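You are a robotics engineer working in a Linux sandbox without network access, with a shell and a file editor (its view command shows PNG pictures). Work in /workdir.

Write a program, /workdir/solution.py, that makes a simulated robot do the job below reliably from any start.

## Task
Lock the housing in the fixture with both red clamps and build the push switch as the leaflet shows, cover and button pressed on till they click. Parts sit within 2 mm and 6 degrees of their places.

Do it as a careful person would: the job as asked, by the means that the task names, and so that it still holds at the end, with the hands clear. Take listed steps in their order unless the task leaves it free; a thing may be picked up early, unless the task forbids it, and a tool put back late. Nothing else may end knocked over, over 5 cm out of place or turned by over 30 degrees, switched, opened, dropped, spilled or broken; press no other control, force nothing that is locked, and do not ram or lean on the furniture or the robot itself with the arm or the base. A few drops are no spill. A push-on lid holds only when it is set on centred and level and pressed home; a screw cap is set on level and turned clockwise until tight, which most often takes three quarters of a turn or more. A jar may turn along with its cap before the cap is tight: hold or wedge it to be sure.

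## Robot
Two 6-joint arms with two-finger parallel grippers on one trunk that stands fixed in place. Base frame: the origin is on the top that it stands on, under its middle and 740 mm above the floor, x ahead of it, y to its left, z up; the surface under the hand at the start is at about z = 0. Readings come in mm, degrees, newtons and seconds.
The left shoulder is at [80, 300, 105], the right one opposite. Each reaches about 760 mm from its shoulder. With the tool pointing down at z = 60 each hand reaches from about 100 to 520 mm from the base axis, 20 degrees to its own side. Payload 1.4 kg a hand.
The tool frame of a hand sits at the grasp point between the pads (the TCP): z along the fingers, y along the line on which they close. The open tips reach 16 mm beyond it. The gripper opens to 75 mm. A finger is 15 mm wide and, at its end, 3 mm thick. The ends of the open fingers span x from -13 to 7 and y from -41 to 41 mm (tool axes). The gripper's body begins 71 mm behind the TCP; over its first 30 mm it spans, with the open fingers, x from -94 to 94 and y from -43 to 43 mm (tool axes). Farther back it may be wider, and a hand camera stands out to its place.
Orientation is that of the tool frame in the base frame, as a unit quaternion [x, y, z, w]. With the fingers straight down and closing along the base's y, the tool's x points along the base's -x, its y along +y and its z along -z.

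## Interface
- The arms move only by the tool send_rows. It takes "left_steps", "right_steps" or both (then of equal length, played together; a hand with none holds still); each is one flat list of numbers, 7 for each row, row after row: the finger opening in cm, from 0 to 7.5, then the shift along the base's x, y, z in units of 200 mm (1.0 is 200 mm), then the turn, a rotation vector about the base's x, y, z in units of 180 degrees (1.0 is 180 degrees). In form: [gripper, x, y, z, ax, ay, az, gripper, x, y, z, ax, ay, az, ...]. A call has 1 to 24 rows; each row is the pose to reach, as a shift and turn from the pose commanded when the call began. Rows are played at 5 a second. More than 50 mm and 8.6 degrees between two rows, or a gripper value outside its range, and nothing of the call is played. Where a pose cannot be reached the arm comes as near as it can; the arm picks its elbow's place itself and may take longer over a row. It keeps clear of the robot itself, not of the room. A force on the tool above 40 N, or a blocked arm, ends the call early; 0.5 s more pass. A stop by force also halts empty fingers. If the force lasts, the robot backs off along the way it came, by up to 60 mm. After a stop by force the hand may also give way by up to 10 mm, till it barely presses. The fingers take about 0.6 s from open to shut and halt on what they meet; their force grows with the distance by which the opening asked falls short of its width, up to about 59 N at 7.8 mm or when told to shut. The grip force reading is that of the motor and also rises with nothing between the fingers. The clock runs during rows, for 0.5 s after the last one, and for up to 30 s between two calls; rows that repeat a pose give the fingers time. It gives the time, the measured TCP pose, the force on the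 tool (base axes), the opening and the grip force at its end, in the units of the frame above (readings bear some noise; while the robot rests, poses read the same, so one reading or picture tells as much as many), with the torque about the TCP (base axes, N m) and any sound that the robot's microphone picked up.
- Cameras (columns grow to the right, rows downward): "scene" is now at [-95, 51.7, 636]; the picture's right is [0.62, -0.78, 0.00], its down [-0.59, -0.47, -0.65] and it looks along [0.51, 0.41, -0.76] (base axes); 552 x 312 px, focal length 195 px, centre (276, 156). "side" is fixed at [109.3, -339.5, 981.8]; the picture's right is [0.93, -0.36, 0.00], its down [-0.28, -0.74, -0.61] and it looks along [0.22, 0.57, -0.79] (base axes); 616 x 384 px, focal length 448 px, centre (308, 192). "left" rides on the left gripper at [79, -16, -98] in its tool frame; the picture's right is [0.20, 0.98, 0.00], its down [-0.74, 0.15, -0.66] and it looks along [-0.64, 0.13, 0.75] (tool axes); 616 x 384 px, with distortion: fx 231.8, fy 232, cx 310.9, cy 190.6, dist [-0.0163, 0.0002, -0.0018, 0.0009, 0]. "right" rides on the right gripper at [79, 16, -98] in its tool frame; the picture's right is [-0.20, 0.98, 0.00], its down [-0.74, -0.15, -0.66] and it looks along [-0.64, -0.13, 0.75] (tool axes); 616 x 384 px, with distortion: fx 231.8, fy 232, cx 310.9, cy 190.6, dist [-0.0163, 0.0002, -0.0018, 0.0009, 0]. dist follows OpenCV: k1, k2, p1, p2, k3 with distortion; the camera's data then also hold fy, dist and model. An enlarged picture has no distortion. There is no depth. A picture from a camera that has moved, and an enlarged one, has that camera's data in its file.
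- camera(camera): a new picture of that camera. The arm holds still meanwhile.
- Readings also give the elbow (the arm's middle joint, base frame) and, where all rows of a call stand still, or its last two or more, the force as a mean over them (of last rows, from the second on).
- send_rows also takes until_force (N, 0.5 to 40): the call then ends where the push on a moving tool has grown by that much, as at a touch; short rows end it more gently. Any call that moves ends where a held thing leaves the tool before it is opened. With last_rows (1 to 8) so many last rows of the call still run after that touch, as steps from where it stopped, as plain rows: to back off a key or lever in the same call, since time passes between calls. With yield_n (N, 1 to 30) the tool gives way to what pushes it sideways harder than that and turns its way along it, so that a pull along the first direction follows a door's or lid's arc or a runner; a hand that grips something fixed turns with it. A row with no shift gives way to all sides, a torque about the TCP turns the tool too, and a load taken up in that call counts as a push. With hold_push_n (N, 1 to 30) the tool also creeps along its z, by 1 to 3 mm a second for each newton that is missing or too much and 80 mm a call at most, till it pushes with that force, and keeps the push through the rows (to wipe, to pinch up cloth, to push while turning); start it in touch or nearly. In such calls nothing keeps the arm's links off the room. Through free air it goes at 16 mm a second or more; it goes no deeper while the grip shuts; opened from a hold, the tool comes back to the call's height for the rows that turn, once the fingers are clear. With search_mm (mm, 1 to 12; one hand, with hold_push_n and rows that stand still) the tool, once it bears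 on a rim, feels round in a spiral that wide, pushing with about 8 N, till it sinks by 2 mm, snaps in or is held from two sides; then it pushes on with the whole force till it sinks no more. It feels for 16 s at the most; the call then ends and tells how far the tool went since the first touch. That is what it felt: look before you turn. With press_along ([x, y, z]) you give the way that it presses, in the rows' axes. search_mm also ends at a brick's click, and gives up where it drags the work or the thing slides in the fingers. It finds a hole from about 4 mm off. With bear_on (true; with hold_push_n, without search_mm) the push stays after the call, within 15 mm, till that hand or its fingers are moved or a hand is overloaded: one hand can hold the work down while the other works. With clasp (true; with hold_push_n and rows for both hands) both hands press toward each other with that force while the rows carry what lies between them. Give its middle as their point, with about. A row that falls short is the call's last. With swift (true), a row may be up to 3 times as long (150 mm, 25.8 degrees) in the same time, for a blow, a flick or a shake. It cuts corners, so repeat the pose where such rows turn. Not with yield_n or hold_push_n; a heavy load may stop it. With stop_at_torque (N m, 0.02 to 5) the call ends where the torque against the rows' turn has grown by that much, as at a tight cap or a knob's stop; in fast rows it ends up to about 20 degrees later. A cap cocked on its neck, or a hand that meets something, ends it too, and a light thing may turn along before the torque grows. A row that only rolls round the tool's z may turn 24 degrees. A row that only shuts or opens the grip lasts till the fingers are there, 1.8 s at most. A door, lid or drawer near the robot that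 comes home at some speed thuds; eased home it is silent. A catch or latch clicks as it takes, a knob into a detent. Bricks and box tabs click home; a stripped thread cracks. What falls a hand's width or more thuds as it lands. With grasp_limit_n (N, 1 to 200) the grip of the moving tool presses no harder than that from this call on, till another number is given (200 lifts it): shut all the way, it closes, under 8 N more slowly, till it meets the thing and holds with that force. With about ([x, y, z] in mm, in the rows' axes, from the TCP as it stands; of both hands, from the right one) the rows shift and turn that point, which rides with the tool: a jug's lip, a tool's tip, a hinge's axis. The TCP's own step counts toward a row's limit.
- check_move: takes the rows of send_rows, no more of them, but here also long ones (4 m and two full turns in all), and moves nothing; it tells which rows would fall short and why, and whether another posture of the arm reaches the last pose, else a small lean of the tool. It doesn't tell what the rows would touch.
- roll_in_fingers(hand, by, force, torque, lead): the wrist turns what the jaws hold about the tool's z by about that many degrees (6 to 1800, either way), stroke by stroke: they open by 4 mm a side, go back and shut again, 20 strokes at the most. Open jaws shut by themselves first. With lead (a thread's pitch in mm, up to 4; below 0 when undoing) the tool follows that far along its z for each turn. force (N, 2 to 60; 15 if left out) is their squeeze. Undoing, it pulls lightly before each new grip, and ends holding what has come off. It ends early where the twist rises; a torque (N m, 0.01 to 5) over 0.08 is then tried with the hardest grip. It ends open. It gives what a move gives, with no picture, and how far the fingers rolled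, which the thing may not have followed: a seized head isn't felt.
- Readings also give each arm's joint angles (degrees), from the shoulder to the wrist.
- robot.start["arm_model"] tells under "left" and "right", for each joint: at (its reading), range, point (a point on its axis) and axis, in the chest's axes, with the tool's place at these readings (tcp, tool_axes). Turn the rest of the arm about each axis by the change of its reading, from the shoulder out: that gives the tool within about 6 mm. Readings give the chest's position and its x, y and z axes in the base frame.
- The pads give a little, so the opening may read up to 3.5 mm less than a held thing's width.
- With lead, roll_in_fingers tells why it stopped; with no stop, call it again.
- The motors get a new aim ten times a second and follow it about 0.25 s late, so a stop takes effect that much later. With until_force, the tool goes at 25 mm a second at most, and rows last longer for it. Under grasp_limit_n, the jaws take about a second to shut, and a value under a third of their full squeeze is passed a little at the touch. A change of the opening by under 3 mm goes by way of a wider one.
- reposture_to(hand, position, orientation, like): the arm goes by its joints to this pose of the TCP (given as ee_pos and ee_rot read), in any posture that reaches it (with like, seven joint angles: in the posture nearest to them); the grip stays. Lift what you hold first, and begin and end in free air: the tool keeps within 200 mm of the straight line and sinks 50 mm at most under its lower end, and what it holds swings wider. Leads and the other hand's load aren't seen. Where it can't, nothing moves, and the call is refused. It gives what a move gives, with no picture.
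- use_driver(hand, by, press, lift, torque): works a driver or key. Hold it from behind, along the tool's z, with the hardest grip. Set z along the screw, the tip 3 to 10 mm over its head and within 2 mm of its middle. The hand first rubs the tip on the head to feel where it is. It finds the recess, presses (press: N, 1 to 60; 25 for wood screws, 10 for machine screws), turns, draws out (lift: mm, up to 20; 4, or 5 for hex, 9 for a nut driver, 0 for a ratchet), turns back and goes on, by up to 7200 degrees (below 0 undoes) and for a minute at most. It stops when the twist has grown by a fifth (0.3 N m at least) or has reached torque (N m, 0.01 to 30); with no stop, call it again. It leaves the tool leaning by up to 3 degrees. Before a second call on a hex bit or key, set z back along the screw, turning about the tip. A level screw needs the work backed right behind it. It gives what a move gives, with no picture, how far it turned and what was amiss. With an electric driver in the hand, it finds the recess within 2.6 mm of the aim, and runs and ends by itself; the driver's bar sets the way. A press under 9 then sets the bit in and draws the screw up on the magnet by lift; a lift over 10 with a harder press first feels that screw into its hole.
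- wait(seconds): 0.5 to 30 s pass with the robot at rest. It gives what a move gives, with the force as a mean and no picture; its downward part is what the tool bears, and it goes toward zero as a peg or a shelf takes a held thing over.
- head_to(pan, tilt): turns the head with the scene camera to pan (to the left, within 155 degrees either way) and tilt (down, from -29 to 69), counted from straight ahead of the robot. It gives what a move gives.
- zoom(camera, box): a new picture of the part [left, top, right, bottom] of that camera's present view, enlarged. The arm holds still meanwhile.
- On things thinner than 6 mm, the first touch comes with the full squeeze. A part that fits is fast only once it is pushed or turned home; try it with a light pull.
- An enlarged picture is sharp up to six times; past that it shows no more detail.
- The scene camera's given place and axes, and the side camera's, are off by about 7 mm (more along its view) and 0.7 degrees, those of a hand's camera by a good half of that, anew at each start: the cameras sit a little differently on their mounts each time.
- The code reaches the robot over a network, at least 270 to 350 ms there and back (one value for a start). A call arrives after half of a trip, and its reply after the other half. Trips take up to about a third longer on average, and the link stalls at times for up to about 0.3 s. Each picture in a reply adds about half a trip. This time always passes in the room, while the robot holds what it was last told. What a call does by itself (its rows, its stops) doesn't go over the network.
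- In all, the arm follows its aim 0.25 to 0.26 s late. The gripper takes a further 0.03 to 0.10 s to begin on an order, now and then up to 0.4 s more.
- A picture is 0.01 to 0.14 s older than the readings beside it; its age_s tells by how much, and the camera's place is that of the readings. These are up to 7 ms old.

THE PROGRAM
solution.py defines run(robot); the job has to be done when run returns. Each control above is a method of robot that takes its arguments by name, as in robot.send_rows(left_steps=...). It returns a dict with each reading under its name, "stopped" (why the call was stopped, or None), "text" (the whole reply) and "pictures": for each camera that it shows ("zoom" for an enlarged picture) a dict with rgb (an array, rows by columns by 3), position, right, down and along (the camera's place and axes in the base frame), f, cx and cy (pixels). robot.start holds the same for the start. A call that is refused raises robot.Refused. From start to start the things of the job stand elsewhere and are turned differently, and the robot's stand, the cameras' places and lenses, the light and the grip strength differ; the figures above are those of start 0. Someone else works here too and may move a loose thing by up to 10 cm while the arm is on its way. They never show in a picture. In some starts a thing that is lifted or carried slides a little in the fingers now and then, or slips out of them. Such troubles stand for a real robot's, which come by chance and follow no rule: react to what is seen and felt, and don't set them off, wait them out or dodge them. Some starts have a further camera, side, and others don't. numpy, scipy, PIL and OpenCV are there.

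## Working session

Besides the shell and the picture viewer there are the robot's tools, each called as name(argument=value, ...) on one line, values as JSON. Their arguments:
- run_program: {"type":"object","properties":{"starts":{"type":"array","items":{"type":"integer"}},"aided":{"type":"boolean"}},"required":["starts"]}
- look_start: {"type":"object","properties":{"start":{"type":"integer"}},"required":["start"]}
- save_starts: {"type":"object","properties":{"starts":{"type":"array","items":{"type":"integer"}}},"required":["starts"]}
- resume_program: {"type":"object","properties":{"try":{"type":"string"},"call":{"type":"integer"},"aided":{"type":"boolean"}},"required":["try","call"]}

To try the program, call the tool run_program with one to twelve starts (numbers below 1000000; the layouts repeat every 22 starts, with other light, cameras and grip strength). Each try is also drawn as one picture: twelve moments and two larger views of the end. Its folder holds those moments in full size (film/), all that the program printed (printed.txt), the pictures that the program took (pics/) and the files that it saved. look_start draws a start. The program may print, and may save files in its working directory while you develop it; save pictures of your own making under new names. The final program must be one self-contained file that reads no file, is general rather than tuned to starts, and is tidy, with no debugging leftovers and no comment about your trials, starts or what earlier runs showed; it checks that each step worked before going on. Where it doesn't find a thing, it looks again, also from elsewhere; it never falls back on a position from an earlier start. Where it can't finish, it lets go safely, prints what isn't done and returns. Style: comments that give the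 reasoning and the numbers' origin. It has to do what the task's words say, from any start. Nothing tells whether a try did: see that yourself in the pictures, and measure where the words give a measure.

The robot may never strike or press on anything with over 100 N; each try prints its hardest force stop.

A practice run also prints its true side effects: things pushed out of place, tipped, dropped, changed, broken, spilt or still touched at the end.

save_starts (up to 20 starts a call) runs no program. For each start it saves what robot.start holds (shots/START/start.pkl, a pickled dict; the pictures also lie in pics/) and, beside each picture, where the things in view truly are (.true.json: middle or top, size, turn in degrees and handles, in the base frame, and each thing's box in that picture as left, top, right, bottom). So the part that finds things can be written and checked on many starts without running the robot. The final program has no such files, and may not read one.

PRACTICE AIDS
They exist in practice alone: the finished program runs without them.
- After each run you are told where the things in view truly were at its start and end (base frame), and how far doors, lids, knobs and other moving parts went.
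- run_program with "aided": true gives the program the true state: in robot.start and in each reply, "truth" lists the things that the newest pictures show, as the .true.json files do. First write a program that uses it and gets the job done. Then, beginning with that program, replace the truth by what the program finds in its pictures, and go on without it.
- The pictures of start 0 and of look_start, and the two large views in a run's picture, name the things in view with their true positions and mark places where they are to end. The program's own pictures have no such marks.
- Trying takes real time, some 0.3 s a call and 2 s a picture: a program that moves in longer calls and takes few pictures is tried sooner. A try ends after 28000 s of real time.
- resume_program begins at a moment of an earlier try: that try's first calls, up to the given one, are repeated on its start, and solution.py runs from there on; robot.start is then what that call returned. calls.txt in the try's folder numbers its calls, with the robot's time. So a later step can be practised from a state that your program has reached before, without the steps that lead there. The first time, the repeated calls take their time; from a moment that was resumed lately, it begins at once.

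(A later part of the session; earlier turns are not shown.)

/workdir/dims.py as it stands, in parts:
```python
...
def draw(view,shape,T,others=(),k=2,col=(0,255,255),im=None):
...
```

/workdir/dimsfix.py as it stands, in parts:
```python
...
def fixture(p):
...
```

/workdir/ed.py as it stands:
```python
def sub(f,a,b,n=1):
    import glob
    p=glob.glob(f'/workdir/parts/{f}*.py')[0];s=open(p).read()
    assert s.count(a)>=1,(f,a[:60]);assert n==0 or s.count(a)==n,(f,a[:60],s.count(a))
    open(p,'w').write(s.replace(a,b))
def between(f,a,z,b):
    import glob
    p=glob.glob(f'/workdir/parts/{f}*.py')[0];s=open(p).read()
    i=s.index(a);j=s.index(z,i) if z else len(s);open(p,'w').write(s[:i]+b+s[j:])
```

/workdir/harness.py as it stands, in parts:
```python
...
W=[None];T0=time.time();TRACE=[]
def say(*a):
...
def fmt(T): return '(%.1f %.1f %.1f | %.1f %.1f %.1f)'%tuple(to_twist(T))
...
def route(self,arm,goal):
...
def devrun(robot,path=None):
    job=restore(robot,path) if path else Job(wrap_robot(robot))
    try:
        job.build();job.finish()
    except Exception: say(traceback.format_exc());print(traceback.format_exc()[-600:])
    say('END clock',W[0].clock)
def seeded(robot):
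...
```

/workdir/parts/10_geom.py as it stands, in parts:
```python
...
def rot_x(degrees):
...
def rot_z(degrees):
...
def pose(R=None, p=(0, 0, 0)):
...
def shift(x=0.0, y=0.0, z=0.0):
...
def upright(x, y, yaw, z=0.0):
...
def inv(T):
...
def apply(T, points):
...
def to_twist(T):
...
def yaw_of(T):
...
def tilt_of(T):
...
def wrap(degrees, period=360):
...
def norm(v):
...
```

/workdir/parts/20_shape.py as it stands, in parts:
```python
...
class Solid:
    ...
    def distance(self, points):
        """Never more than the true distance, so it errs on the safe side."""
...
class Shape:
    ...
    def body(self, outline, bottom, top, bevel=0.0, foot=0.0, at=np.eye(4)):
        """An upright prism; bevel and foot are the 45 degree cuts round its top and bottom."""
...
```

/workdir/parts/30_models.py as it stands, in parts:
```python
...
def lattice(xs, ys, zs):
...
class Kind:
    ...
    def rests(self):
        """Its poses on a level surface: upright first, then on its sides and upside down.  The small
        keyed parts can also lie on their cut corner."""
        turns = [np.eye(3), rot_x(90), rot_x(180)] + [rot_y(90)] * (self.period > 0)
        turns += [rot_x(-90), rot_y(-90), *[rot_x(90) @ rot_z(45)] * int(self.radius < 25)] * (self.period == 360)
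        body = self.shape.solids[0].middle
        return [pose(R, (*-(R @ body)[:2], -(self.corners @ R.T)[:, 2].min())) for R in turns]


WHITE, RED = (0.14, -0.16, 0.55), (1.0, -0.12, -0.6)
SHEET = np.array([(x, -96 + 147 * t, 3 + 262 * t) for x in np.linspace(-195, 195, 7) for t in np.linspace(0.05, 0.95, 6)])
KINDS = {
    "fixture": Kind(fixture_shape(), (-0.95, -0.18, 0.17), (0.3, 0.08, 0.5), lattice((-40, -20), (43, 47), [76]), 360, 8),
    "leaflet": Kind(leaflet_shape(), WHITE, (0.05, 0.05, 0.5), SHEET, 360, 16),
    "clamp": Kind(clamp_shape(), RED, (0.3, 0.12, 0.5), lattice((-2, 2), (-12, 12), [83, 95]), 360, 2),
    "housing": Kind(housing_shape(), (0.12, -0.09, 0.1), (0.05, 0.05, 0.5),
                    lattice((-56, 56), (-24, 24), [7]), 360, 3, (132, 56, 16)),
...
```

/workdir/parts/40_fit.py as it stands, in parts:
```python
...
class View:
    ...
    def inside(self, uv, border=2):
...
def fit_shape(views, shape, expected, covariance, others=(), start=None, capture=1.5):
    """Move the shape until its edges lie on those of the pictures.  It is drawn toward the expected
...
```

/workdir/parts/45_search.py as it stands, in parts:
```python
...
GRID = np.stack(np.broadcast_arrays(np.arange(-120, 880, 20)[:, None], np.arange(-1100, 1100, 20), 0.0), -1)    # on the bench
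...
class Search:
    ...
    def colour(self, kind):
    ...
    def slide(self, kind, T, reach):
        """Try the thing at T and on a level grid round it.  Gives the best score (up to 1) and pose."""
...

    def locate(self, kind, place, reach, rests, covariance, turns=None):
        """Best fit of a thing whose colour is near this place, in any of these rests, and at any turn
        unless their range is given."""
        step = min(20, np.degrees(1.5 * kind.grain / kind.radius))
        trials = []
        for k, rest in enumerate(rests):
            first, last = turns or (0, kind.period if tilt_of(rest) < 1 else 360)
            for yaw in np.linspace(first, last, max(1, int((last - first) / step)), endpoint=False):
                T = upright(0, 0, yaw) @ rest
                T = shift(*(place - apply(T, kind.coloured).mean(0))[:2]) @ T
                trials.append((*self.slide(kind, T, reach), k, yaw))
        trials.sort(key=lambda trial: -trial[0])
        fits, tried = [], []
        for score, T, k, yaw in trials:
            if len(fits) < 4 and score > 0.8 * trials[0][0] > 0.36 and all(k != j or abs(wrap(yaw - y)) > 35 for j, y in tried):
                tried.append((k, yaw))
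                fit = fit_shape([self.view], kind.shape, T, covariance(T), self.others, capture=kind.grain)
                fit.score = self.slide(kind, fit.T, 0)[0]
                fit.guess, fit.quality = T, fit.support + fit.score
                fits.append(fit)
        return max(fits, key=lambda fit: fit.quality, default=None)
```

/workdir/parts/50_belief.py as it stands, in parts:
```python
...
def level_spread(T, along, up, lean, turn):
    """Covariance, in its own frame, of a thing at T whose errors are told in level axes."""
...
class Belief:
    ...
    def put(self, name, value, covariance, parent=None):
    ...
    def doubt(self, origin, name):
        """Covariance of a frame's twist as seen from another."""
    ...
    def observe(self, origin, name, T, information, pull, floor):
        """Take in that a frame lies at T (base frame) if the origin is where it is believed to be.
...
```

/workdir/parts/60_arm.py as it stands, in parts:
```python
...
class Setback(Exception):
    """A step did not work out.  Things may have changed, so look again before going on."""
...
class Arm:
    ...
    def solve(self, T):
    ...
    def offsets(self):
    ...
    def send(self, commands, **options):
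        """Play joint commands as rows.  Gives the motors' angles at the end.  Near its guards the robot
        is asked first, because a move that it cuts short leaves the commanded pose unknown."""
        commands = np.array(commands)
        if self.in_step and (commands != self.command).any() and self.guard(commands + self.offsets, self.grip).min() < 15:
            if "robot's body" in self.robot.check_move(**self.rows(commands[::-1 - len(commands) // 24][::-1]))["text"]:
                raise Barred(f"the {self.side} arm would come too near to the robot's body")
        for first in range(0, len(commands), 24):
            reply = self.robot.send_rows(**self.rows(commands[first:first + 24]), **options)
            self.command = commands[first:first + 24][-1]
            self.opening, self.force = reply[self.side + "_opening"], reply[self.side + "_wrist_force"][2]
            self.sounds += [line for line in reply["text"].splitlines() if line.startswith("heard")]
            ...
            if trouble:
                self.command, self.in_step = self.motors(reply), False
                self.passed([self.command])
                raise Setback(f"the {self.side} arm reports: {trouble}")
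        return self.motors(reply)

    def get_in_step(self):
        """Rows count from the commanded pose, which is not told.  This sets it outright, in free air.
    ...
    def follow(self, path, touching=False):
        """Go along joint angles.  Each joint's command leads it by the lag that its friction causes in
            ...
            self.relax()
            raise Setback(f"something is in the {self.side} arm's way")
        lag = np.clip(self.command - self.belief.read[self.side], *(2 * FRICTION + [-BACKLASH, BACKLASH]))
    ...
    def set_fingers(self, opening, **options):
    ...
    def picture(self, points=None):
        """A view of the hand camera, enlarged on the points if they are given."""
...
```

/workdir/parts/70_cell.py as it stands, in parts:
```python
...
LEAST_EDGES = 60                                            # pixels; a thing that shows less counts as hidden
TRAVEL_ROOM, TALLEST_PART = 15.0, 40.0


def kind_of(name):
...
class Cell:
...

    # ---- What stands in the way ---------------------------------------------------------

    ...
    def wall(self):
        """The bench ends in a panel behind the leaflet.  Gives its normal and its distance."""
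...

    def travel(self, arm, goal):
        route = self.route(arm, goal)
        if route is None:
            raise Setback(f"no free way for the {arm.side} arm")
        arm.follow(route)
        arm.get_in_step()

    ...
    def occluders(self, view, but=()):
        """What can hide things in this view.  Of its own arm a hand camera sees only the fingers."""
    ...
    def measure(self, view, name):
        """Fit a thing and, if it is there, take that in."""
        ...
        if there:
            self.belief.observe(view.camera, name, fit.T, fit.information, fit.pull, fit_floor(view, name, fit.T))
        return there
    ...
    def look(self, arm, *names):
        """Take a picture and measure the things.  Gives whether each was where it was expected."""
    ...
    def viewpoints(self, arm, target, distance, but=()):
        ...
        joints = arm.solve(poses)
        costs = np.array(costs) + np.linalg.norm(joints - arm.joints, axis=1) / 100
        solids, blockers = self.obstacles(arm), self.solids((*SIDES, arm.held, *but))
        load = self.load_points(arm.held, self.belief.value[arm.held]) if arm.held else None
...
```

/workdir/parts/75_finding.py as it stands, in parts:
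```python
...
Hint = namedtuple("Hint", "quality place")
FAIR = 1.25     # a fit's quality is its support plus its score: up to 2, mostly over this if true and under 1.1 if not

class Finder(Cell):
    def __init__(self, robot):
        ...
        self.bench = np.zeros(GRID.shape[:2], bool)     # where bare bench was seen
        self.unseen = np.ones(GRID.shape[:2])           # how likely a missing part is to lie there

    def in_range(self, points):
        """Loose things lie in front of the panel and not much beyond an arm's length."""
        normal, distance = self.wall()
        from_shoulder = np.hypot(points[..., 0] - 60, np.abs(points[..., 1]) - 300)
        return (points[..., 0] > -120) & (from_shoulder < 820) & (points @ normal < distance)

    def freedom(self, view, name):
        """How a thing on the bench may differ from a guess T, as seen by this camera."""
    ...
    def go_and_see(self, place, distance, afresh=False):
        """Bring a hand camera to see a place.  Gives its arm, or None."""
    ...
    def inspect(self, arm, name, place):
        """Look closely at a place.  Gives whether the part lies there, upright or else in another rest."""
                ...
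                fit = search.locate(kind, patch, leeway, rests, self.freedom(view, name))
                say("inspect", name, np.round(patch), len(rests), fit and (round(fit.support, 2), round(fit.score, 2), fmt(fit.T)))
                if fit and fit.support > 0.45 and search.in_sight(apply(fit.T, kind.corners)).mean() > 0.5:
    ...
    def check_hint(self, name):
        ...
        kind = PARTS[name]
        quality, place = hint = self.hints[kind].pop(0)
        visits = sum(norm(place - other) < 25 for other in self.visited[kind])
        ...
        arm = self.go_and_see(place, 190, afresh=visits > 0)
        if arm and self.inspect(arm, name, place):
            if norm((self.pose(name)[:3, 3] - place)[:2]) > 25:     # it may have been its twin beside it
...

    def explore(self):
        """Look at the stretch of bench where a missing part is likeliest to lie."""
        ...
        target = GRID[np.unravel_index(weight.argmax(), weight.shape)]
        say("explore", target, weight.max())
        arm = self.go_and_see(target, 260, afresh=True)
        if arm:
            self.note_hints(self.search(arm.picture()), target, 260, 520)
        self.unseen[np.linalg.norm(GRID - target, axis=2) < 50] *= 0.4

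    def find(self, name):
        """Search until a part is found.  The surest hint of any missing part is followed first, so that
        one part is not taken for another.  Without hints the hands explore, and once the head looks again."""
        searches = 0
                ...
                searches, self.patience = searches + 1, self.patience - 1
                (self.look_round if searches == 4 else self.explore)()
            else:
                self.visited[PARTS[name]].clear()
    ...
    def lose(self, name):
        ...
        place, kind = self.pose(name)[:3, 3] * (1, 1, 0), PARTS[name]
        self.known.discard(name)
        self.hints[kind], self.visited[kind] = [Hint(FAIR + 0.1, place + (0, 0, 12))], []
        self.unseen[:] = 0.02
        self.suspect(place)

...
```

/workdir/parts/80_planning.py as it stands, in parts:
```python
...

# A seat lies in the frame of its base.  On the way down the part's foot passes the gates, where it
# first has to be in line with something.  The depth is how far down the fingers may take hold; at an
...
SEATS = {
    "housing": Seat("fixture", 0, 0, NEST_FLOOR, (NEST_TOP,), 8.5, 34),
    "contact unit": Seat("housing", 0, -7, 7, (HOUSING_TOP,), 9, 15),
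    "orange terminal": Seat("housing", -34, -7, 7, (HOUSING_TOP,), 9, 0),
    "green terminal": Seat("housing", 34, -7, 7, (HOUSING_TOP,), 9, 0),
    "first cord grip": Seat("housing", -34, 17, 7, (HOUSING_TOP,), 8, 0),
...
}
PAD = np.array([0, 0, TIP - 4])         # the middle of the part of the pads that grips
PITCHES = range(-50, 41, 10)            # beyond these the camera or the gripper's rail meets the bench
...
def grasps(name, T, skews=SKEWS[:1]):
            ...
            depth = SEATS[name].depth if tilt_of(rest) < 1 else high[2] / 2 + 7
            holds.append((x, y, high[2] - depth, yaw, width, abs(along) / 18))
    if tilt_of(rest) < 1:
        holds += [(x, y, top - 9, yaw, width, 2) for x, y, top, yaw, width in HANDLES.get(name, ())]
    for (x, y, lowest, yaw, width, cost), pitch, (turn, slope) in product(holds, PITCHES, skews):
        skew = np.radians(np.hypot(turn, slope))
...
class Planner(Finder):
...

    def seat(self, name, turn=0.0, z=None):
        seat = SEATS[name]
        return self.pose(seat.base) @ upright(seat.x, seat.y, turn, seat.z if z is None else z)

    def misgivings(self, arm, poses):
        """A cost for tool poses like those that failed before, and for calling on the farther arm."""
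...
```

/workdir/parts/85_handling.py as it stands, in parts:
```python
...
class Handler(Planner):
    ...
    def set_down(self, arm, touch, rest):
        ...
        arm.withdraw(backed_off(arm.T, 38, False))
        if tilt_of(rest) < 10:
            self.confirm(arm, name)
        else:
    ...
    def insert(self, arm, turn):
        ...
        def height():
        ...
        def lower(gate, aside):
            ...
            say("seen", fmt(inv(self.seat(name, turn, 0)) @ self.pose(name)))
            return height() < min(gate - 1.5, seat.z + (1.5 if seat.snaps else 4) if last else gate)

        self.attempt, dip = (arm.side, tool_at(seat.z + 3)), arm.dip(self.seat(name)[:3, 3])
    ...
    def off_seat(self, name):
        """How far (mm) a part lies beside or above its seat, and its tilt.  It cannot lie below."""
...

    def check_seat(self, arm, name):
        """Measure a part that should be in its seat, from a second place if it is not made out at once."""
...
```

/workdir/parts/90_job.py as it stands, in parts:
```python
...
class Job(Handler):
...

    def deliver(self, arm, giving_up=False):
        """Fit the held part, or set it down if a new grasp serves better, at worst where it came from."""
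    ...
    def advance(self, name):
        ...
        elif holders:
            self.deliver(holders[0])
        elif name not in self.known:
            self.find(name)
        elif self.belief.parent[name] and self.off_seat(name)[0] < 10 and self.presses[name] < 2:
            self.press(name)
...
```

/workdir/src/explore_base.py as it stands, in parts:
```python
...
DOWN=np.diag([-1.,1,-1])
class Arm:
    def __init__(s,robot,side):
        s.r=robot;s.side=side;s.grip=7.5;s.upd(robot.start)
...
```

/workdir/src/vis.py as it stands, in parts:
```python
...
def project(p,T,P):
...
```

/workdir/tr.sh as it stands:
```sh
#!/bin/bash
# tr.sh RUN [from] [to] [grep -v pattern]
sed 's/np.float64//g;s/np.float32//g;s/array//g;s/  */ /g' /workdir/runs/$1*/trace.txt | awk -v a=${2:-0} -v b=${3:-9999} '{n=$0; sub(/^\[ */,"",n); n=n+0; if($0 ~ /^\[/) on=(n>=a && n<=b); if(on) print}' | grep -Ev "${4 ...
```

```bash
cd /workdir && W=200 ./tr.sh 050_start107 468 484 "hints|plates"; echo; W=200 ./tr.sh 050_start107 335 392 "hints|plates| fit |settle"; echo;  W=200 ./tr.sh 050_start96 36 48 "hints|plates| fit "; echo; W=200 ./tr.sh 050_start98 183 200 "hints|plates"
```

```text
[469] fit cover sup 0.85 mer 0.83 L1339 f424 off (-2.4 -1.1 2.9 | 0.8 0.5 0.6) sig 3.9 1.0 0.5s
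[470] settle (-3.1 4.2 -2.6 | 0.7 -0.1 -0.9) -> (-0.8 0.2 0.6 | 0.2 -0.1 0.1) in 1
[472] fit cover sup 0.84 mer 0.83 L1457 f405 off (0.4 1.9 0.0 | 0.3 0.1 -0.2) sig 1.7 0.5 0.4s
[473] settle (1.7 -3.0 2.3 | 0.3 0.1 0.4) -> (-0.6 -0.2 0.3 | -0.8 -0.2 0.0) in 1
[474] fit cover sup 0.83 mer 0.83 L1487 f416 off (0.3 0.3 0.2 | 0.1 0.0 -0.1) sig 1.0 0.4 0.1s
[474] settle (-0.5 -0.5 0.2 | -0.7 -0.3 0.1) -> (-0.5 -0.5 0.2 | -0.7 -0.3 0.1) in 0
[475] closed 55.7 56.0 56.0
[476] TEXT send_rows stopped in row 7 (left hand): the held thing left the tool; the commanded pose is now the measured one stopped in row 7 (left hand): the held thing left the tool; the commanded po
[476] SETBACK the left arm reports: stopped in row 7 (left hand): the held thing left the tool; the commanded pose is now the measured one 
[478] ADVANCE cover clock 1936.4
[478] FIND cover
[479] route left [-50. 8. 13. -27. -1. 23.] 1 2.4s
[481] inspect cover [203. 49. 10.] 1 ((0.88), (0.96), '(213.3 40.7 1.9 | -0.2 0.5 141.9)')
[481] FOUND cover (213.4 41.2 0.0 | -0.0 0.0 141.9)
[481] ADVANCE cover clock 1941.6
[481] choice cover 3.4 ('left', '(3.9 -0.0 22.5 | -177.3 0.0 31.3)', '(0.0 0.0 0.0 | 0.0 0.0 0.0)', (75.0))
[481] route left [-61. -3. 35. -52. 7. 22.] 1 0.1s
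[483] fit cover sup 0.70 mer 0.68 L1522 f484 off (-0.5 2.2 2.9 | 0.6 0.1 0.2) sig 3.1 0.8 0.7s
[484] settle (-1.8 -2.0 0.7 | -0.3 0.0 -0.5) -> (0.7 -1.0 0.1 | -0.3 0.7 -0.5) in 1

[357] entry (-0.9 0.2 3.8 | 0.6 0.7 -0.1)
[358] down (-0.2 0.2 10.0 | 0.7 0.5 -0.1) 13.1 []
[359] seen (0.1 -0.7 11.0 | -1.4 0.3 0.1)
[372] entry (1.7 0.2 4.2 | 1.5 0.5 -0.1)
[373] down (0.2 -0.8 10.0 | 0.7 0.7 0.0) 13.3 []
[374] seen (0.6 -1.4 11.2 | -1.1 0.5 0.1)
[375] SETBACK the first cord grip does not go in 
[377] ADVANCE first cord grip clock 1577.4
[377] deliver first cord grip inf 13.707775241741944 (260.0 300.0 0.0 | 0.0 0.0 -60.0)
[377] route left [ -1. -17. 44. -37. 7. 30.] 2 0.2s
[384] ADVANCE first cord grip clock 1599.3
[384] choice first cord grip 5.1 ('left', '(-0.0 -3.9 32.0 | -116.4 116.4 20.5)', '(0.0 0.0 0.0 | 0.0 0.0 0.0)', (42.0))
[384] route left [ -3. -23. 49. -42. 10. 32.] 1 0.1s
[391] closed 21.0 22.0 22.0

[ 37] route left [-129. -5. 30. -15. -2. -77.] 2 3.0s
[ 39] inspect cover [ -4. 147. 10.] 1 ((0.93), (0.91), '(-16.3 155.0 2.6 | -0.2 0.7 -36.1)')
[ 39] inspect cover [ 55. 246. 10.] 1 ((0.45), (0.49), '(75.7 223.7 -0.8 | -0.7 0.1 -179.0)')
[ 39] route left [-76. 15. 10. -44. 2. -83.] 2 4.1s
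[ 40] TEXT send_rows None left hand out of reach, approached as far as the arm can: row 2 (row 2: the arm would meet the robot's body; short by 12.0 mm and 4.0 degrees)
[ 40] SETBACK the left arm reports: out of reach 
[ 40] FIND housing
[ 41] route left [ 34. 43. -38. -11. 0. -56.] 3 31.9s
[ 42] TEXT send_rows None left hand out of reach, approached as far as the arm can: row 1 (row 1: the arm would meet the robot's body; short by 24.0 mm and 6.0 degrees)
[ 42] SETBACK the left arm reports: out of reach 
[ 42] FIND contact unit
[ 43] route left [-82. -3. 25. -27. 1. -79.] 2 7.6s
[ 44] TEXT send_rows None left hand out of reach, approached as far as the arm can: row 1 (row 1: the arm would meet the robot's body; short by 24.0 mm and 7.0 degrees)
[ 44] SETBACK the left arm reports: out of reach 
[ 44] FIND contact unit
[ 45] route left [ 23. -2. 22. -24. -1. 49.] 2 4.7s
[ 48] inspect lamp [323. 355. 24.] 1 ((0.66), (0.82), '(326.5 358.9 -2.4 | 0.0 0.1 7.2)')
[ 48] inspect lamp [328. 362. 7.] 2 ((0.58), (0.81), '(327.3 360.3 24.4 | 58.5 -169.6 0.6)')
[ 48] route left [-45. 50. -42. -27. -2. 84.] 2 6.2s

[186] fit fixture sup 0.54 mer 0.54 L3436 f697 off (0.4 0.3 0.2 | -0.0 0.0 0.1) sig 1.9 0.5 3.3s
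[186] fit housing sup 0.52 mer 0.51 L4192 f697 off (-0.1 -0.4 0.3 | 0.0 -0.2 -0.2) sig 0.5 0.3 0.1s
[186] fit contact unit sup 0.75 mer 0.75 L1003 f697 off (-0.3 0.2 -0.2 | -0.1 0.2 0.1) sig 2.1 1.2 0.2s
[186] seat contact unit (-0.2 0.0 0.2 | -0.0 0.2 0.1)
[186] ADVANCE orange terminal clock 1076.5
[186] choice orange terminal inf False
[186] stroke orange terminal 1.6610523616924837 ('left', '(804.2 412.1 32.1 | -80.9 83.6 -46.9)', ([ 13., 82., -64., -87., -4., 78.]), ([-105., 0., 0.]), ([ 6.64, 4.89, 26.55]))
[186] route left [ 13. 80. -64. -87. -4. 78.] 2 0.2s
[189] fit orange terminal sup 0.84 mer 0.84 L1688 f846 off (0.5 -0.2 -0.5 | 0.4 0.2 -0.0) sig 5.0 1.1 0.4s
[191] fit orange terminal sup 0.77 mer 0.77 L2178 f1025 off (0.1 0.7 0.0 | 0.0 0.1 0.1) sig 1.6 0.4 0.6s
[193] SETBACK something is in the left arm's way 
[194] ADVANCE orange terminal clock 1116.1
[194] choice orange terminal inf False
[194] stroke orange terminal 3.1302157301797777 ('left', '(806.4 401.0 32.1 | 69.9 96.4 56.9)', ([ 3., 82., -65., -86., 4., -78.]), ([-75., 0., 0.]), ([ 6.08, -5.94, 26.56]))
[194] route left [ 3. 80. -65. -86. 4. -78.] 2 0.8s
[198] fit orange terminal sup 0.70 mer 0.70 L1814 f812 off (-1.1 -0.2 0.8 | 0.4 0.1 0.1) sig 4.0 1.0 0.7s
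[200] fit orange terminal sup 0.70 mer 0.70 L2097 f928 off (0.2 0.5 1.4 | 0.1 -0.1 0.1) sig 1.9 0.5 0.4s
```

```bash
cd /workdir && cp -r parts parts_bak_ctx10b && grep -n "def level_spread" -A8 parts/*.py && grep -n "def put" -A22 parts/50_belief.py && grep -n "def wrap\|def yaw_of\|def tilt_of" -A3 parts/10_geom.py && python3 - <<'E'
from ed import *
# ---- seats move to the cell
s=open('parts/80_planning.py').read()
i=s.index("# A seat lies in the frame");j=s.index("PAD = np.array")
seats=s[i:j];sub('80',seats,"")
sub('70',"TRAVEL_ROOM, TALLEST_PART = 15.0, 40.0\n","TRAVEL_ROOM, TALLEST_PART = 15.0, 40.0\n\n"+seats)
m='''    def seat(self, name, turn=0.0, z=None):
        seat = SEATS[name]
        return self.pose(seat.base) @ upright(seat.x, seat.y, turn, seat.z if z is None else z)

'''
sub('80',m,"");sub('70',"    # ---- What stands in the way",m+"    # ---- What stands in the way")
# ---- going back after a bump
sub('60','''class Arm:
''','''class Blocked(Setback):
    """The arm has met something."""


class Arm:
''')
sub('60','''                raise Setback(f"the {self.side} arm reports: {trouble}")''','''                met = any(words in trouble for words in ("force", "blocked", "leant on"))
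                raise (Blocked if met else Setback)(f"the {self.side} arm reports: {trouble}")''')
sub('60','''raise Setback(f"something is in the''','''raise Blocked(f"something is in the''')
sub('70','''    def travel(self, arm, goal):
''','''    def take(self, arm, route):
        """Follow a route.  If something unknown is in the way, go back to where that leg began."""
        way = np.r_[[arm.joints], route]
        try:
            arm.follow(route)
        except Blocked:
            legs = np.linspace(way[:-1], way[1:], 30)
            arm.follow([way[np.linalg.norm(legs - arm.joints, axis=2).min(0).argmin()]], touching=True)
            raise

    def travel(self, arm, goal):
''')
sub('70',"        arm.follow(route)\n        arm.get_in_step()","        self.take(arm, route)\n        arm.get_in_step()")
sub('75',"                arm.follow(route)\n","                self.take(arm, route)\n")
sub('70','''        costs = np.array(costs) + np.linalg.norm(joints - arm.joints, axis=1) / 100
''','''        normal, panel = self.wall()         # unknown things hang on it
        costs = np.array(costs) + np.linalg.norm(joints - arm.joints, axis=1) / 100 + 5 * (poses[:, :3, 3] @ normal > panel - 150)
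''')
# ---- the search
sub('30','''        return [pose(R, (*-(R @ body)[:2], -(self.corners @ R.T)[:, 2].min())) for R in turns]
''','''        return [pose(R, (*-(R @ body)[:2], -(self.corners @ R.T)[:, 2].min())) for R in turns]

    def leanings(self, steepest):
        """Its poses when tilted every way about its coloured middle, some 20 degrees apart."""
        turns = []
        for tilt in np.arange(0, steepest + 1, 18):
            count = max(1, round(18 * np.sin(np.radians(tilt)))) if self.period else 1
            turns += [rot_z(way) @ rot_x(tilt) @ rot_z(-way) for way in np.linspace(0, 360, count, endpoint=False)]
        return [pose(R, -R @ self.coloured.mean(0)) for R in turns]
''')
sub('45','''                fit = fit_shape([self.view], kind.shape, T, covariance(T), self.others, capture=kind.grain)
                fit.score = self.slide(kind, fit.T, 0)[0]
                fit.guess, fit.quality = T, fit.support + fit.score
                fits.append(fit)
''','''                fits.append(self.refine(kind, T, covariance))
''')
sub('45','''    def locate(self,''','''    def refine(self, kind, T, covariance):
        """Fit a thing from a guess.  The fit's quality is its support plus its score."""
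        fit = fit_shape([self.view], kind.shape, T, covariance(T), self.others, capture=kind.grain)
        fit.guess, fit.quality = T, fit.support + self.slide(kind, fit.T, 0)[0]
        return fit

    def locate(self,''')
sub('45',"        fits, tried = [], []\n","        fits, tried, most = [], [], max(4, len(rests) // 5)\n")
sub('45',"len(fits) < 4 and","len(fits) < most and")
open('parts/45_search.py','a').write('''

class Rummage(Search):
    """A search for one kind of thing on top of others.  Any other colour counts as its background,
    and since its height is not known, nothing is taken to hide that."""

    def __init__(self, view, others, swatches, kind):
        super().__init__(view, others, swatches)
        self.bench = 1 - self.colour(kind)

    def in_sight(self, points):
        return self.view.inside(self.view.project(points))
''')
sub('75',"round(fit.score, 2)","round(fit.quality, 2)")
sub('75',"FAIR = 1.25     # a fit's quality is its support plus its score: up to 2, mostly over this if true and under 1.1 if not",
 "FAIR = 1.25     # a fit's quality goes up to 2; it is mostly over this if true and under 1.1 if not")
sub('75','''        self.unseen = np.ones(GRID.shape[:2])           # how likely a missing part is to lie there
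''','''        self.unseen = np.ones(GRID.shape[:2])           # how likely a missing part is to lie there
        self.lost, self.tumbled = {}, set()             # the last poses of lost parts; those found far turned from that
''')
sub('75','''        """Loose things lie in front of the panel and not much beyond an arm's length."""''','''        """Loose things lie round the fixture, in front of the panel and not much beyond an arm's length."""''')
sub('75','''        return (points[..., 0] > -120) & (from_shoulder < 820) & (points @ normal < distance)
''','''        near = "fixture" not in self.known or np.linalg.norm(points - self.pose("fixture")[:3, 3], axis=-1) < 620
        return near & (points[..., 0] > -120) & (from_shoulder < 820) & (points @ normal < distance)
''')
between('75',"    def freedom(self","        self.belief.observe(view.camera, name, fit.T",'''    def freedom(self, view, name, level=True):
        """How a thing may differ from a guess T, as seen by this camera: level on the bench, or anyhow on the fixture."""
        def covariance(T):
            if level:
                self.belief.put(name, T, level_spread(T, 100, 0.3, 0.1 if tilt_of(T) < 1 else 1.5, 30))
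            else:
                self.belief.put(name, inv(self.pose("fixture")) @ T, level_spread(T, 30, 8, 12, 20), "fixture")
            return self.belief.doubt(view.camera, name)
        return covariance

    def adopt(self, view, name, fit, level=True):
        self.freedom(view, name, level)(fit.guess)
''')
between('75',"        quality, place = hint = self.hints[kind].pop(0)","        if arm and self.inspect(",'''        quality, place = hint = self.hints[kind][0]
        visits = sum(norm(place - other) < 25 for other in self.visited[kind])
        self.visited[kind].append(place)
        likely = visits < 2 and all(solid.distance(place) > 2 for solid in self.solids(SIDES))
        arm = likely and self.go_and_see(place, 190, afresh=visits > 0)
        del self.hints[kind][0]
''')
sub('75',"    def explore(self):",'''    def landing(self, start, way, above):
        """The point of a downward ray that is so many mm higher than where it meets the bench or a known body."""
        points = start - np.outer(np.arange(start[2]), way) / way[2]
        clear = np.min([solid.distance(points) for solid in self.solids(SIDES)], 0) > 0
        return points[max(clear.cumprod().sum() - int(above), 0)]

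    def fits_on_top(self, view, name, target, reach):
        """Fits of a lost part in its seat, on its rim, and tilted anyhow on whatever lies round a target.
        The long, flat parts neither turn far nor roll over in a short fall."""
        kind, seat, yaw = kind_of(name), SEATS[name], yaw_of(self.lost[name])
        search = Rummage(view, self.occluders(view), self.swatches.setdefault(view.camera, []), kind)
        freedom, solids = self.freedom(view, name, level=False), self.solids(SIDES)
        fits = [search.refine(kind, self.seat(name, 0, z), freedom) for z in np.linspace(seat.z, seat.gates[0], 4)]
        fits = [fit for fit in fits if (inv(self.seat(name)) @ fit.T)[2, 3] > -4]
        steepest, turns = (54, (yaw - 45, yaw + 45)) if kind.radius > 40 else (180, None)
        patches = search.patches(kind, target[2], target, reach, self.in_range)[:3]
        for place in [target] + [self.landing(view.eye, patch - view.eye, 11) for patch in patches]:
            fit = search.locate(kind, place, 0.45 * kind.radius, shift(z=place[2]) @ kind.leanings(steepest), freedom, turns)
            # What is made up of the fixture's own edges would lie inside it.
            if fit and all(solid.distance(apply(fit.T, (0, 0, kind.size[2] / 2))) > 0 for solid in solids):
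                fits.append(fit)
        return fits

    def rummage(self, name, scatter):
        """Look for a part round where it was lost, allowing that it lies on the fixture or leans on it.
        Among so many edges, a find has to be borne out from a second place."""
        kind, last = kind_of(name), self.lost[name]
        target = self.landing(np.r_[last[:2, 3] + self.random.normal(0, scatter, 2), 140], (0, 0, -1), 11)
        arm, reach = self.go_and_see(target, 190, afresh=True), 60 + kind.radius
        if arm is None:
            return
        view = arm.picture(target + lattice((-reach, reach), (-reach, reach), [0]))
        self.measure(view, "fixture")
        view.T = self.pose(view.camera)
        fit = max(self.fits_on_top(view, name, target, reach), key=lambda fit: fit.quality, default=None)
        if fit is None or fit.quality < 1.1:
            return
        place = apply(fit.T, kind.coloured.mean(0))
        if apply(fit.T, kind.corners)[:, 2].min() > 6 or not self.inspect(arm, name, place):
            self.adopt(view, name, fit, level=False)
            arm = self.go_and_see(place + (0, 0, 15), 160, afresh=True)
            if arm and not self.look(arm, "fixture", name)[1]:
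                self.known.discard(name)
            elif norm(to_twist(inv(last) @ fit.T)[3:]) > 45:
                self.tumbled.add(name)

    def explore(self):''')
sub('75','''        say("explore", target, weight.max())
''','''        say("explore", target, weight.max())
        self.unseen[np.linalg.norm(GRID - target, axis=2) < 50] *= 0.4
''')
sub('75','''target, 260, 520)
        self.unseen[np.linalg.norm(GRID - target, axis=2) < 50] *= 0.4
''','''target, 260, 520)
''')
sub('75','''Without hints the hands explore, and once the head looks again."""''','''Without hints the hands explore, and once the head looks again;
        for a part that was lost, every third look is at what it may have fallen on."""''')
sub('75','''                (self.look_round if searches == 4 else self.explore)()
''','''                if name in self.lost and searches % 3 == 1:
                    self.rummage(name, min(10 * (searches - 1), 50))
                else:
                    (self.look_round if searches == 3 else self.explore)()
''')
sub('75','''        self.known.discard(name)
        self.hints[kind], self''','''        self.known.discard(name)
        self.tumbled.discard(name)
        self.lost[name] = self.pose(name)
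        self.hints[kind], self''')
# ---- handling
sub('85','''        if tilt_of(rest) < 10:
''','''        if tilt_of(rest) < 10 and name not in self.tumbled:
''')
sub('85','''            return height() < min(gate - 1.5, seat.z + (1.5 if seat.snaps else 4) if last else gate)
''','''            # From halfway down its pocket a part drops home, or else it is pressed.
            return height() < (gate - 1.5 if not last else seat.z + 1.5 if seat.snaps else (seat.z + gate) / 2 + 0.5)
''')
sub('85','''    def check_seat(self''','''    def has_entered(self, name):
        """Whether a part is in line with its seat and so far down that it can be pressed home."""
        T, period = inv(self.seat(name)) @ self.pose(name), kind_of(name).period
        twist = period and abs((yaw_of(T) + period / 2) % period - period / 2)
        return norm(T[:2, 3]) < 3.5 and T[2, 3] < 10 and max(tilt_of(T), twist) < 12

    def check_seat(self''')
sub('90',"elif self.belief.parent[name] and self.off_seat(name)[0] < 10 and self.presses[name] < 2:","elif self.belief.parent[name] and self.has_entered(name) and self.presses[name] < 2:")
sub('90',"self.deliver(holders[0])","self.deliver(holders[0], to_bench=name in self.tumbled)        # there its faces can be told apart")
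sub('90',"giving_up","to_bench",0)
sub('80','''            holds.append((x, y, high[2] - depth, yaw, width, abs(along) / 18))
''','''            holds.append((x, y, high[2] - depth, yaw, width, abs(along) / 18))
            if T[2, 3] > TALLEST_PART:      # on the fixture there may be room for a shallow hold only
                holds.append((x, y, high[2] - 6, yaw, width, abs(along) / 18 + 3))
''')
E
cat >> harness.py <<'E'

import resource
def rss(): return resource.getrusage(resource.RUSAGE_SELF).ru_maxrss//1024
_survey=Finder.survey
def survey(self):
    r=_survey(self);say('RSS',rss());return r
Finder.survey=survey
_fot=Finder.fits_on_top
def fits_on_top(self,view,name,target,reach):
    if W[0].n: pickle.dump((self,view.rgb,{k:v for k,v in view.__dict__.items() if k not in('rgb','smooth','im')},name,target,reach),open(f'rum_{W[0].n:03d}.pkl','wb'))
    t=time.time();F=_fot(self,view,name,target,reach)
    for f in F: say('  top',name,f'sup {f.support:.2f} q {f.quality:.2f} L{f.length:.0f}',fmt(inv(self.seat(name))@f.T))
    say(f'  top time {time.time()-t:.1f} rss',rss())
    if F:
        f=max(F,key=lambda f:f.quality);os.makedirs('fits',exist_ok=True);cv2.imwrite(f'fits/rum_{W[0].n:03d}.jpg',draw(view,kind_of(name).shape,f.T,self.occluders(view)),[1,85])
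    return F
Finder.fits_on_top=fits_on_top
_insert=Handler.insert
def droprun(robot,offsets,path=None):
    """practice: let go of each part once on its way to the seat"""
    def insert(self,arm,turn):
        name=arm.held;done=self.__dict__.setdefault('dropped_once',{});k=done.get(name,0)
        if k<len(offsets.get(name,[])):
            done[name]=k+1;x,y,z=offsets[name][k]
            self.travel(arm,arm.solve(self.seat(name,0,SEATS[name].gates[0]+z)@upright(x,y,turn)@inv(self.belief.value[name])))
            say('DROP',name,x,y,z);arm.set_fingers(arm.width+8);raise Setback('dropped for practice')
        return _insert(self,arm,turn)
    Handler.insert=insert
    def find(self,name):
        try: return _find2(self,name)
        except Setback as e:
            if 'not to be found' in str(e): say('GIVE UP');raise SystemExit
            raise
    _find2=Finder.find;Finder.find=find
    with suppress(SystemExit): devrun(robot,path)
E
sed -i "s/say('END clock',W\[0\].clock)/say('END clock',W[0].clock,'rss',rss())/" harness.py
cat > solution.py <<'E'
import sys;sys.path.insert(0,'/workdir')
from harness import *
def run(robot): droprun(robot,{n:[(0,0,22)] for n in PARTS})
E
python3 -c "import harness"; awk 'length>130{print FILENAME":"FNR": "$0}' parts/*.py | grep -v "say("
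```

```text
parts/50_belief.py:24:def level_spread(T, along, up, lean, turn):
parts/50_belief.py-25-    """Covariance, in its own frame, of a thing at T whose errors are told in level axes."""
parts/50_belief.py-26-    A = adjoint(inv(pose(T[:3, :3])))
parts/50_belief.py-27-    return A @ spread(along, along, up, lean, lean, turn) @ A.T
parts/50_belief.py-28-
parts/50_belief.py-29-
parts/50_belief.py-30-class Belief:
parts/50_belief.py-31-    """A tree of frames.  Each has a pose in its parent and an uncertain twist in its own axes."""
parts/50_belief.py-32-
38:    def put(self, name, value, covariance, parent=None):
39-        if name not in self.rows:
40-            self.rows[name] = slice(len(self.P), len(self.P) + len(covariance))
41-            self.P = np.pad(self.P, (0, len(covariance)))
42-        rows = self.rows[name]
43-        self.P[rows] = self.P[:, rows] = 0
44-        self.P[rows, rows] = covariance
45-        self.value[name], self.parent[name] = value, parent
46-
47-    def add_arm(self, side, joints, camera):
48-        self.read[side] = joints
49-        self.put(side, np.zeros(10), spread(1.2, 1.8, 1.8, 2.5, 2, 2, 0.15, 0.3, 0.5, 0.5))
50-        self.put(side + " tool", np.eye(4), DRIFT, side)
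51-        self.put(side + " camera", camera, spread(3, 3, 4, 0.4, 0.4, 0.4), side + " tool")
52-
53-    def loosen(self, name, covariance):
54-        self.P[self.rows[name], self.rows[name]] += covariance
55-
56-    def arm_moved(self, side, joints):
57-        """The drift of one posture tells little of another 60 degrees away, and each move adds to it."""
58-        travel = norm(joints - self.read[side])
59-        keep = np.exp(-travel / 60 - 0.01 * min(travel, 1))
60-        self.read[side], name = joints, side + " tool"
78:def yaw_of(T):
79-    return np.degrees(np.arctan2(T[1, 0], T[0, 0]))
80-
81-
82:def tilt_of(T):
83-    return np.degrees(np.arccos(np.clip(T[2, 2], -1, 1)))
84-
85-
86:def wrap(degrees, period=360):
87-    return (degrees + period / 2) % period - period / 2
88-
89-
parts/45_search.py:119:             if len(fits) < most and score > 0.8 * trials[0][0] > 0.36 and all(k != j or abs(wrap(yaw - y)) > 35 for j, y in tried):
```

```bash
cd /workdir && python3 - <<'E'
from ed import *
sub('75','self.look(arm, "fixture", name)[1]','self.look(arm, SEATS[name].base, name)[1]')
sub('85','abs((yaw_of(T) + period / 2) % period - period / 2)','abs(wrap(yaw_of(T), period))')
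sub('45','''            if len(fits) < most and score > 0.8 * trials[0][0] > 0.36 and all(k != j or abs(wrap(yaw - y)) > 35 for j, y in tried):
''','''            fresh = all(k != j or abs(wrap(yaw - y)) > 35 for j, y in tried)
            if fresh and len(fits) < most and score > 0.8 * trials[0][0] > 0.36:
''')
E
python3 -c "import harness"; grep -n "score" parts/*.py | grep -v 45_
```

```text
(no output)
```

run_program(starts=[0,3])

```text
start 0: the program ran to its end; ended at 1135 s after 567 calls; force stops 0; side effects: none; picture: runs/051_start0/film.png
truly, at the start (base frame, mm): long switch housing middle [477.0, 576.0, 11.0], turned 173.0 degrees; orange mains terminal middle [598.0, 337.0, 13.0], turned 164.0 degrees; green load terminal middle [214.0, -23.0, 13.0], turned -57.0 degrees; contact unit middle [488.0, 197.0, 20.0], turned -150.0 degrees; cord grip middle [415.0, 125.0, 12.0], turned 173.0 degrees; cord grip middle [215.0, 177.0, 12.0], turned -44.0 degrees; pilot lamp middle [683.0, 332.0, 16.0], turned 21.0 degrees; switch cover middle [207.0, 296.0, 10.0], turned -114.0 degrees; button cap middle [203.0, 67.0, 8.0], turned 105.0 degrees; left swing clamp middle [442.0, 270.0, 83.0], turned to 0.0 degrees (shut 90.0, open 0.0); right swing clamp middle [324.0, 152.0, 83.0], turned to 0.0 degrees (shut 90.0, open 0.0); leaflet middle [538.0, -27.0, 133.0], turned -136.0 degrees
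truly, at the end (base frame, mm): long switch housing middle [386.0, 209.0, 73.0], turned -135.0 degrees; orange mains terminal middle [405.0, 237.0, 82.0], turned -135.0 degrees; green load terminal middle [357.0, 190.0, 82.0], turned -135.0 degrees; contact unit middle [381.0, 214.0, 89.0], turned -135.0 degrees; cord grip middle [373.0, 173.0, 81.0], turned 45.0 degrees; cord grip middle [422.0, 221.0, 81.0], turned 45.0 degrees; pilot lamp middle [514.0, 177.0, 6.0], turned 90.0 degrees; switch cover middle [207.0, 296.0, 10.0], turned -114.0 degrees; button cap middle [203.0, 67.0, 8.0], turned 105.0 degrees; right swing clamp middle [329.0, 152.0, 83.0], turned to 90.0 degrees (shut 90.0, open 0.0); left swing clamp middle [442.0, 265.0, 83.0], turned to 90.0 degrees (shut 90.0, open 0.0); leaflet middle [538.0, -27.0, 133.0], turned -136.0 degrees
truly, parts that move: left swing clamp turns from 90 (shut) to 0 (open) degrees: 0 at the start, 0 to 90 on the way, 90 at the end; right swing clamp turns from 90 (shut) to 0 (open) degrees: 0 at the start, 0 to 90 on the way, 90 at the end
setback: dropped for practice
setback: dropped for practice
setback: dropped for practice
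setback: dropped for practice
setback: dropped for practice
setback: dropped for practice
setback: dropped for practice
setback: the lamp cannot be gripped
not done: lamp, cover, button

start 3: the program ran to its end; ended at 1017 s after 454 calls; force stops 0; side effects: none; picture: runs/051_start3/film.png
truly, at the start (base frame, mm): long switch housing middle [577.0, 428.0, 11.0], turned 150.0 degrees; orange mains terminal middle [468.0, 590.0, 13.0], turned 151.0 degrees; green load terminal middle [291.0, 254.0, 13.0], turned -45.0 degrees; contact unit middle [709.0, 512.0, 20.0], turned -78.0 degrees; cord grip middle [370.0, 44.0, 12.0], turned 140.0 degrees; cord grip middle [264.0, -31.0, 12.0], turned -114.0 degrees; pilot lamp middle [470.0, 404.0, 16.0], turned -81.0 degrees; switch cover middle [154.0, 56.0, 10.0], turned 165.0 degrees; button cap middle [81.0, -125.0, 8.0], turned -103.0 degrees; leaflet middle [562.0, -23.0, 133.0], turned -136.0 degrees; right swing clamp middle [324.0, 152.0, 83.0], turned to 0.0 degrees (shut 90.0, open 0.0)
truly, at the end (base frame, mm): long switch housing middle [385.0, 208.0, 73.0], turned -135.0 degrees; orange mains terminal middle [405.0, 237.0, 82.0], turned -135.0 degrees; green load terminal middle [356.0, 188.0, 82.0], turned -135.0 degrees; contact unit middle [381.0, 213.0, 89.0], turned -135.0 degrees; cord grip middle [408.0, 387.0, 5.0], turned -89.0 degrees; cord grip middle [264.0, -31.0, 12.0], turned -114.0 degrees; pilot lamp middle [470.0, 404.0, 16.0], turned -81.0 degrees; switch cover middle [154.0, 56.0, 10.0], turned 165.0 degrees; button cap middle [81.0, -125.0, 8.0], turned -103.0 degrees; left swing clamp middle [442.0, 265.0, 83.0], turned to 90.0 degrees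 (shut 90.0, open 0.0); right swing clamp middle [329.0, 152.0, 83.0], turned to 90.0 degrees (shut 90.0, open 0.0)
truly, parts that move: right swing clamp turns from 90 (shut) to 0 (open) degrees: 0 at the start, 0 to 90 on the way, 90 at the end; left swing clamp turns from 90 (shut) to 0 (open) degrees: 0 at the start, 0 to 90 on the way, 90 at the end
setback: dropped for practice
setback: dropped for practice
setback: dropped for practice
setback: the left arm reports: stopped in row 9 (left hand): the held thing left the tool; the commanded pose is now the measured one
setback: the green terminal is not where it was
setback: dropped for practice
setback: dropped for practice
not done: first cord grip, second cord grip, lamp, cover, button
```

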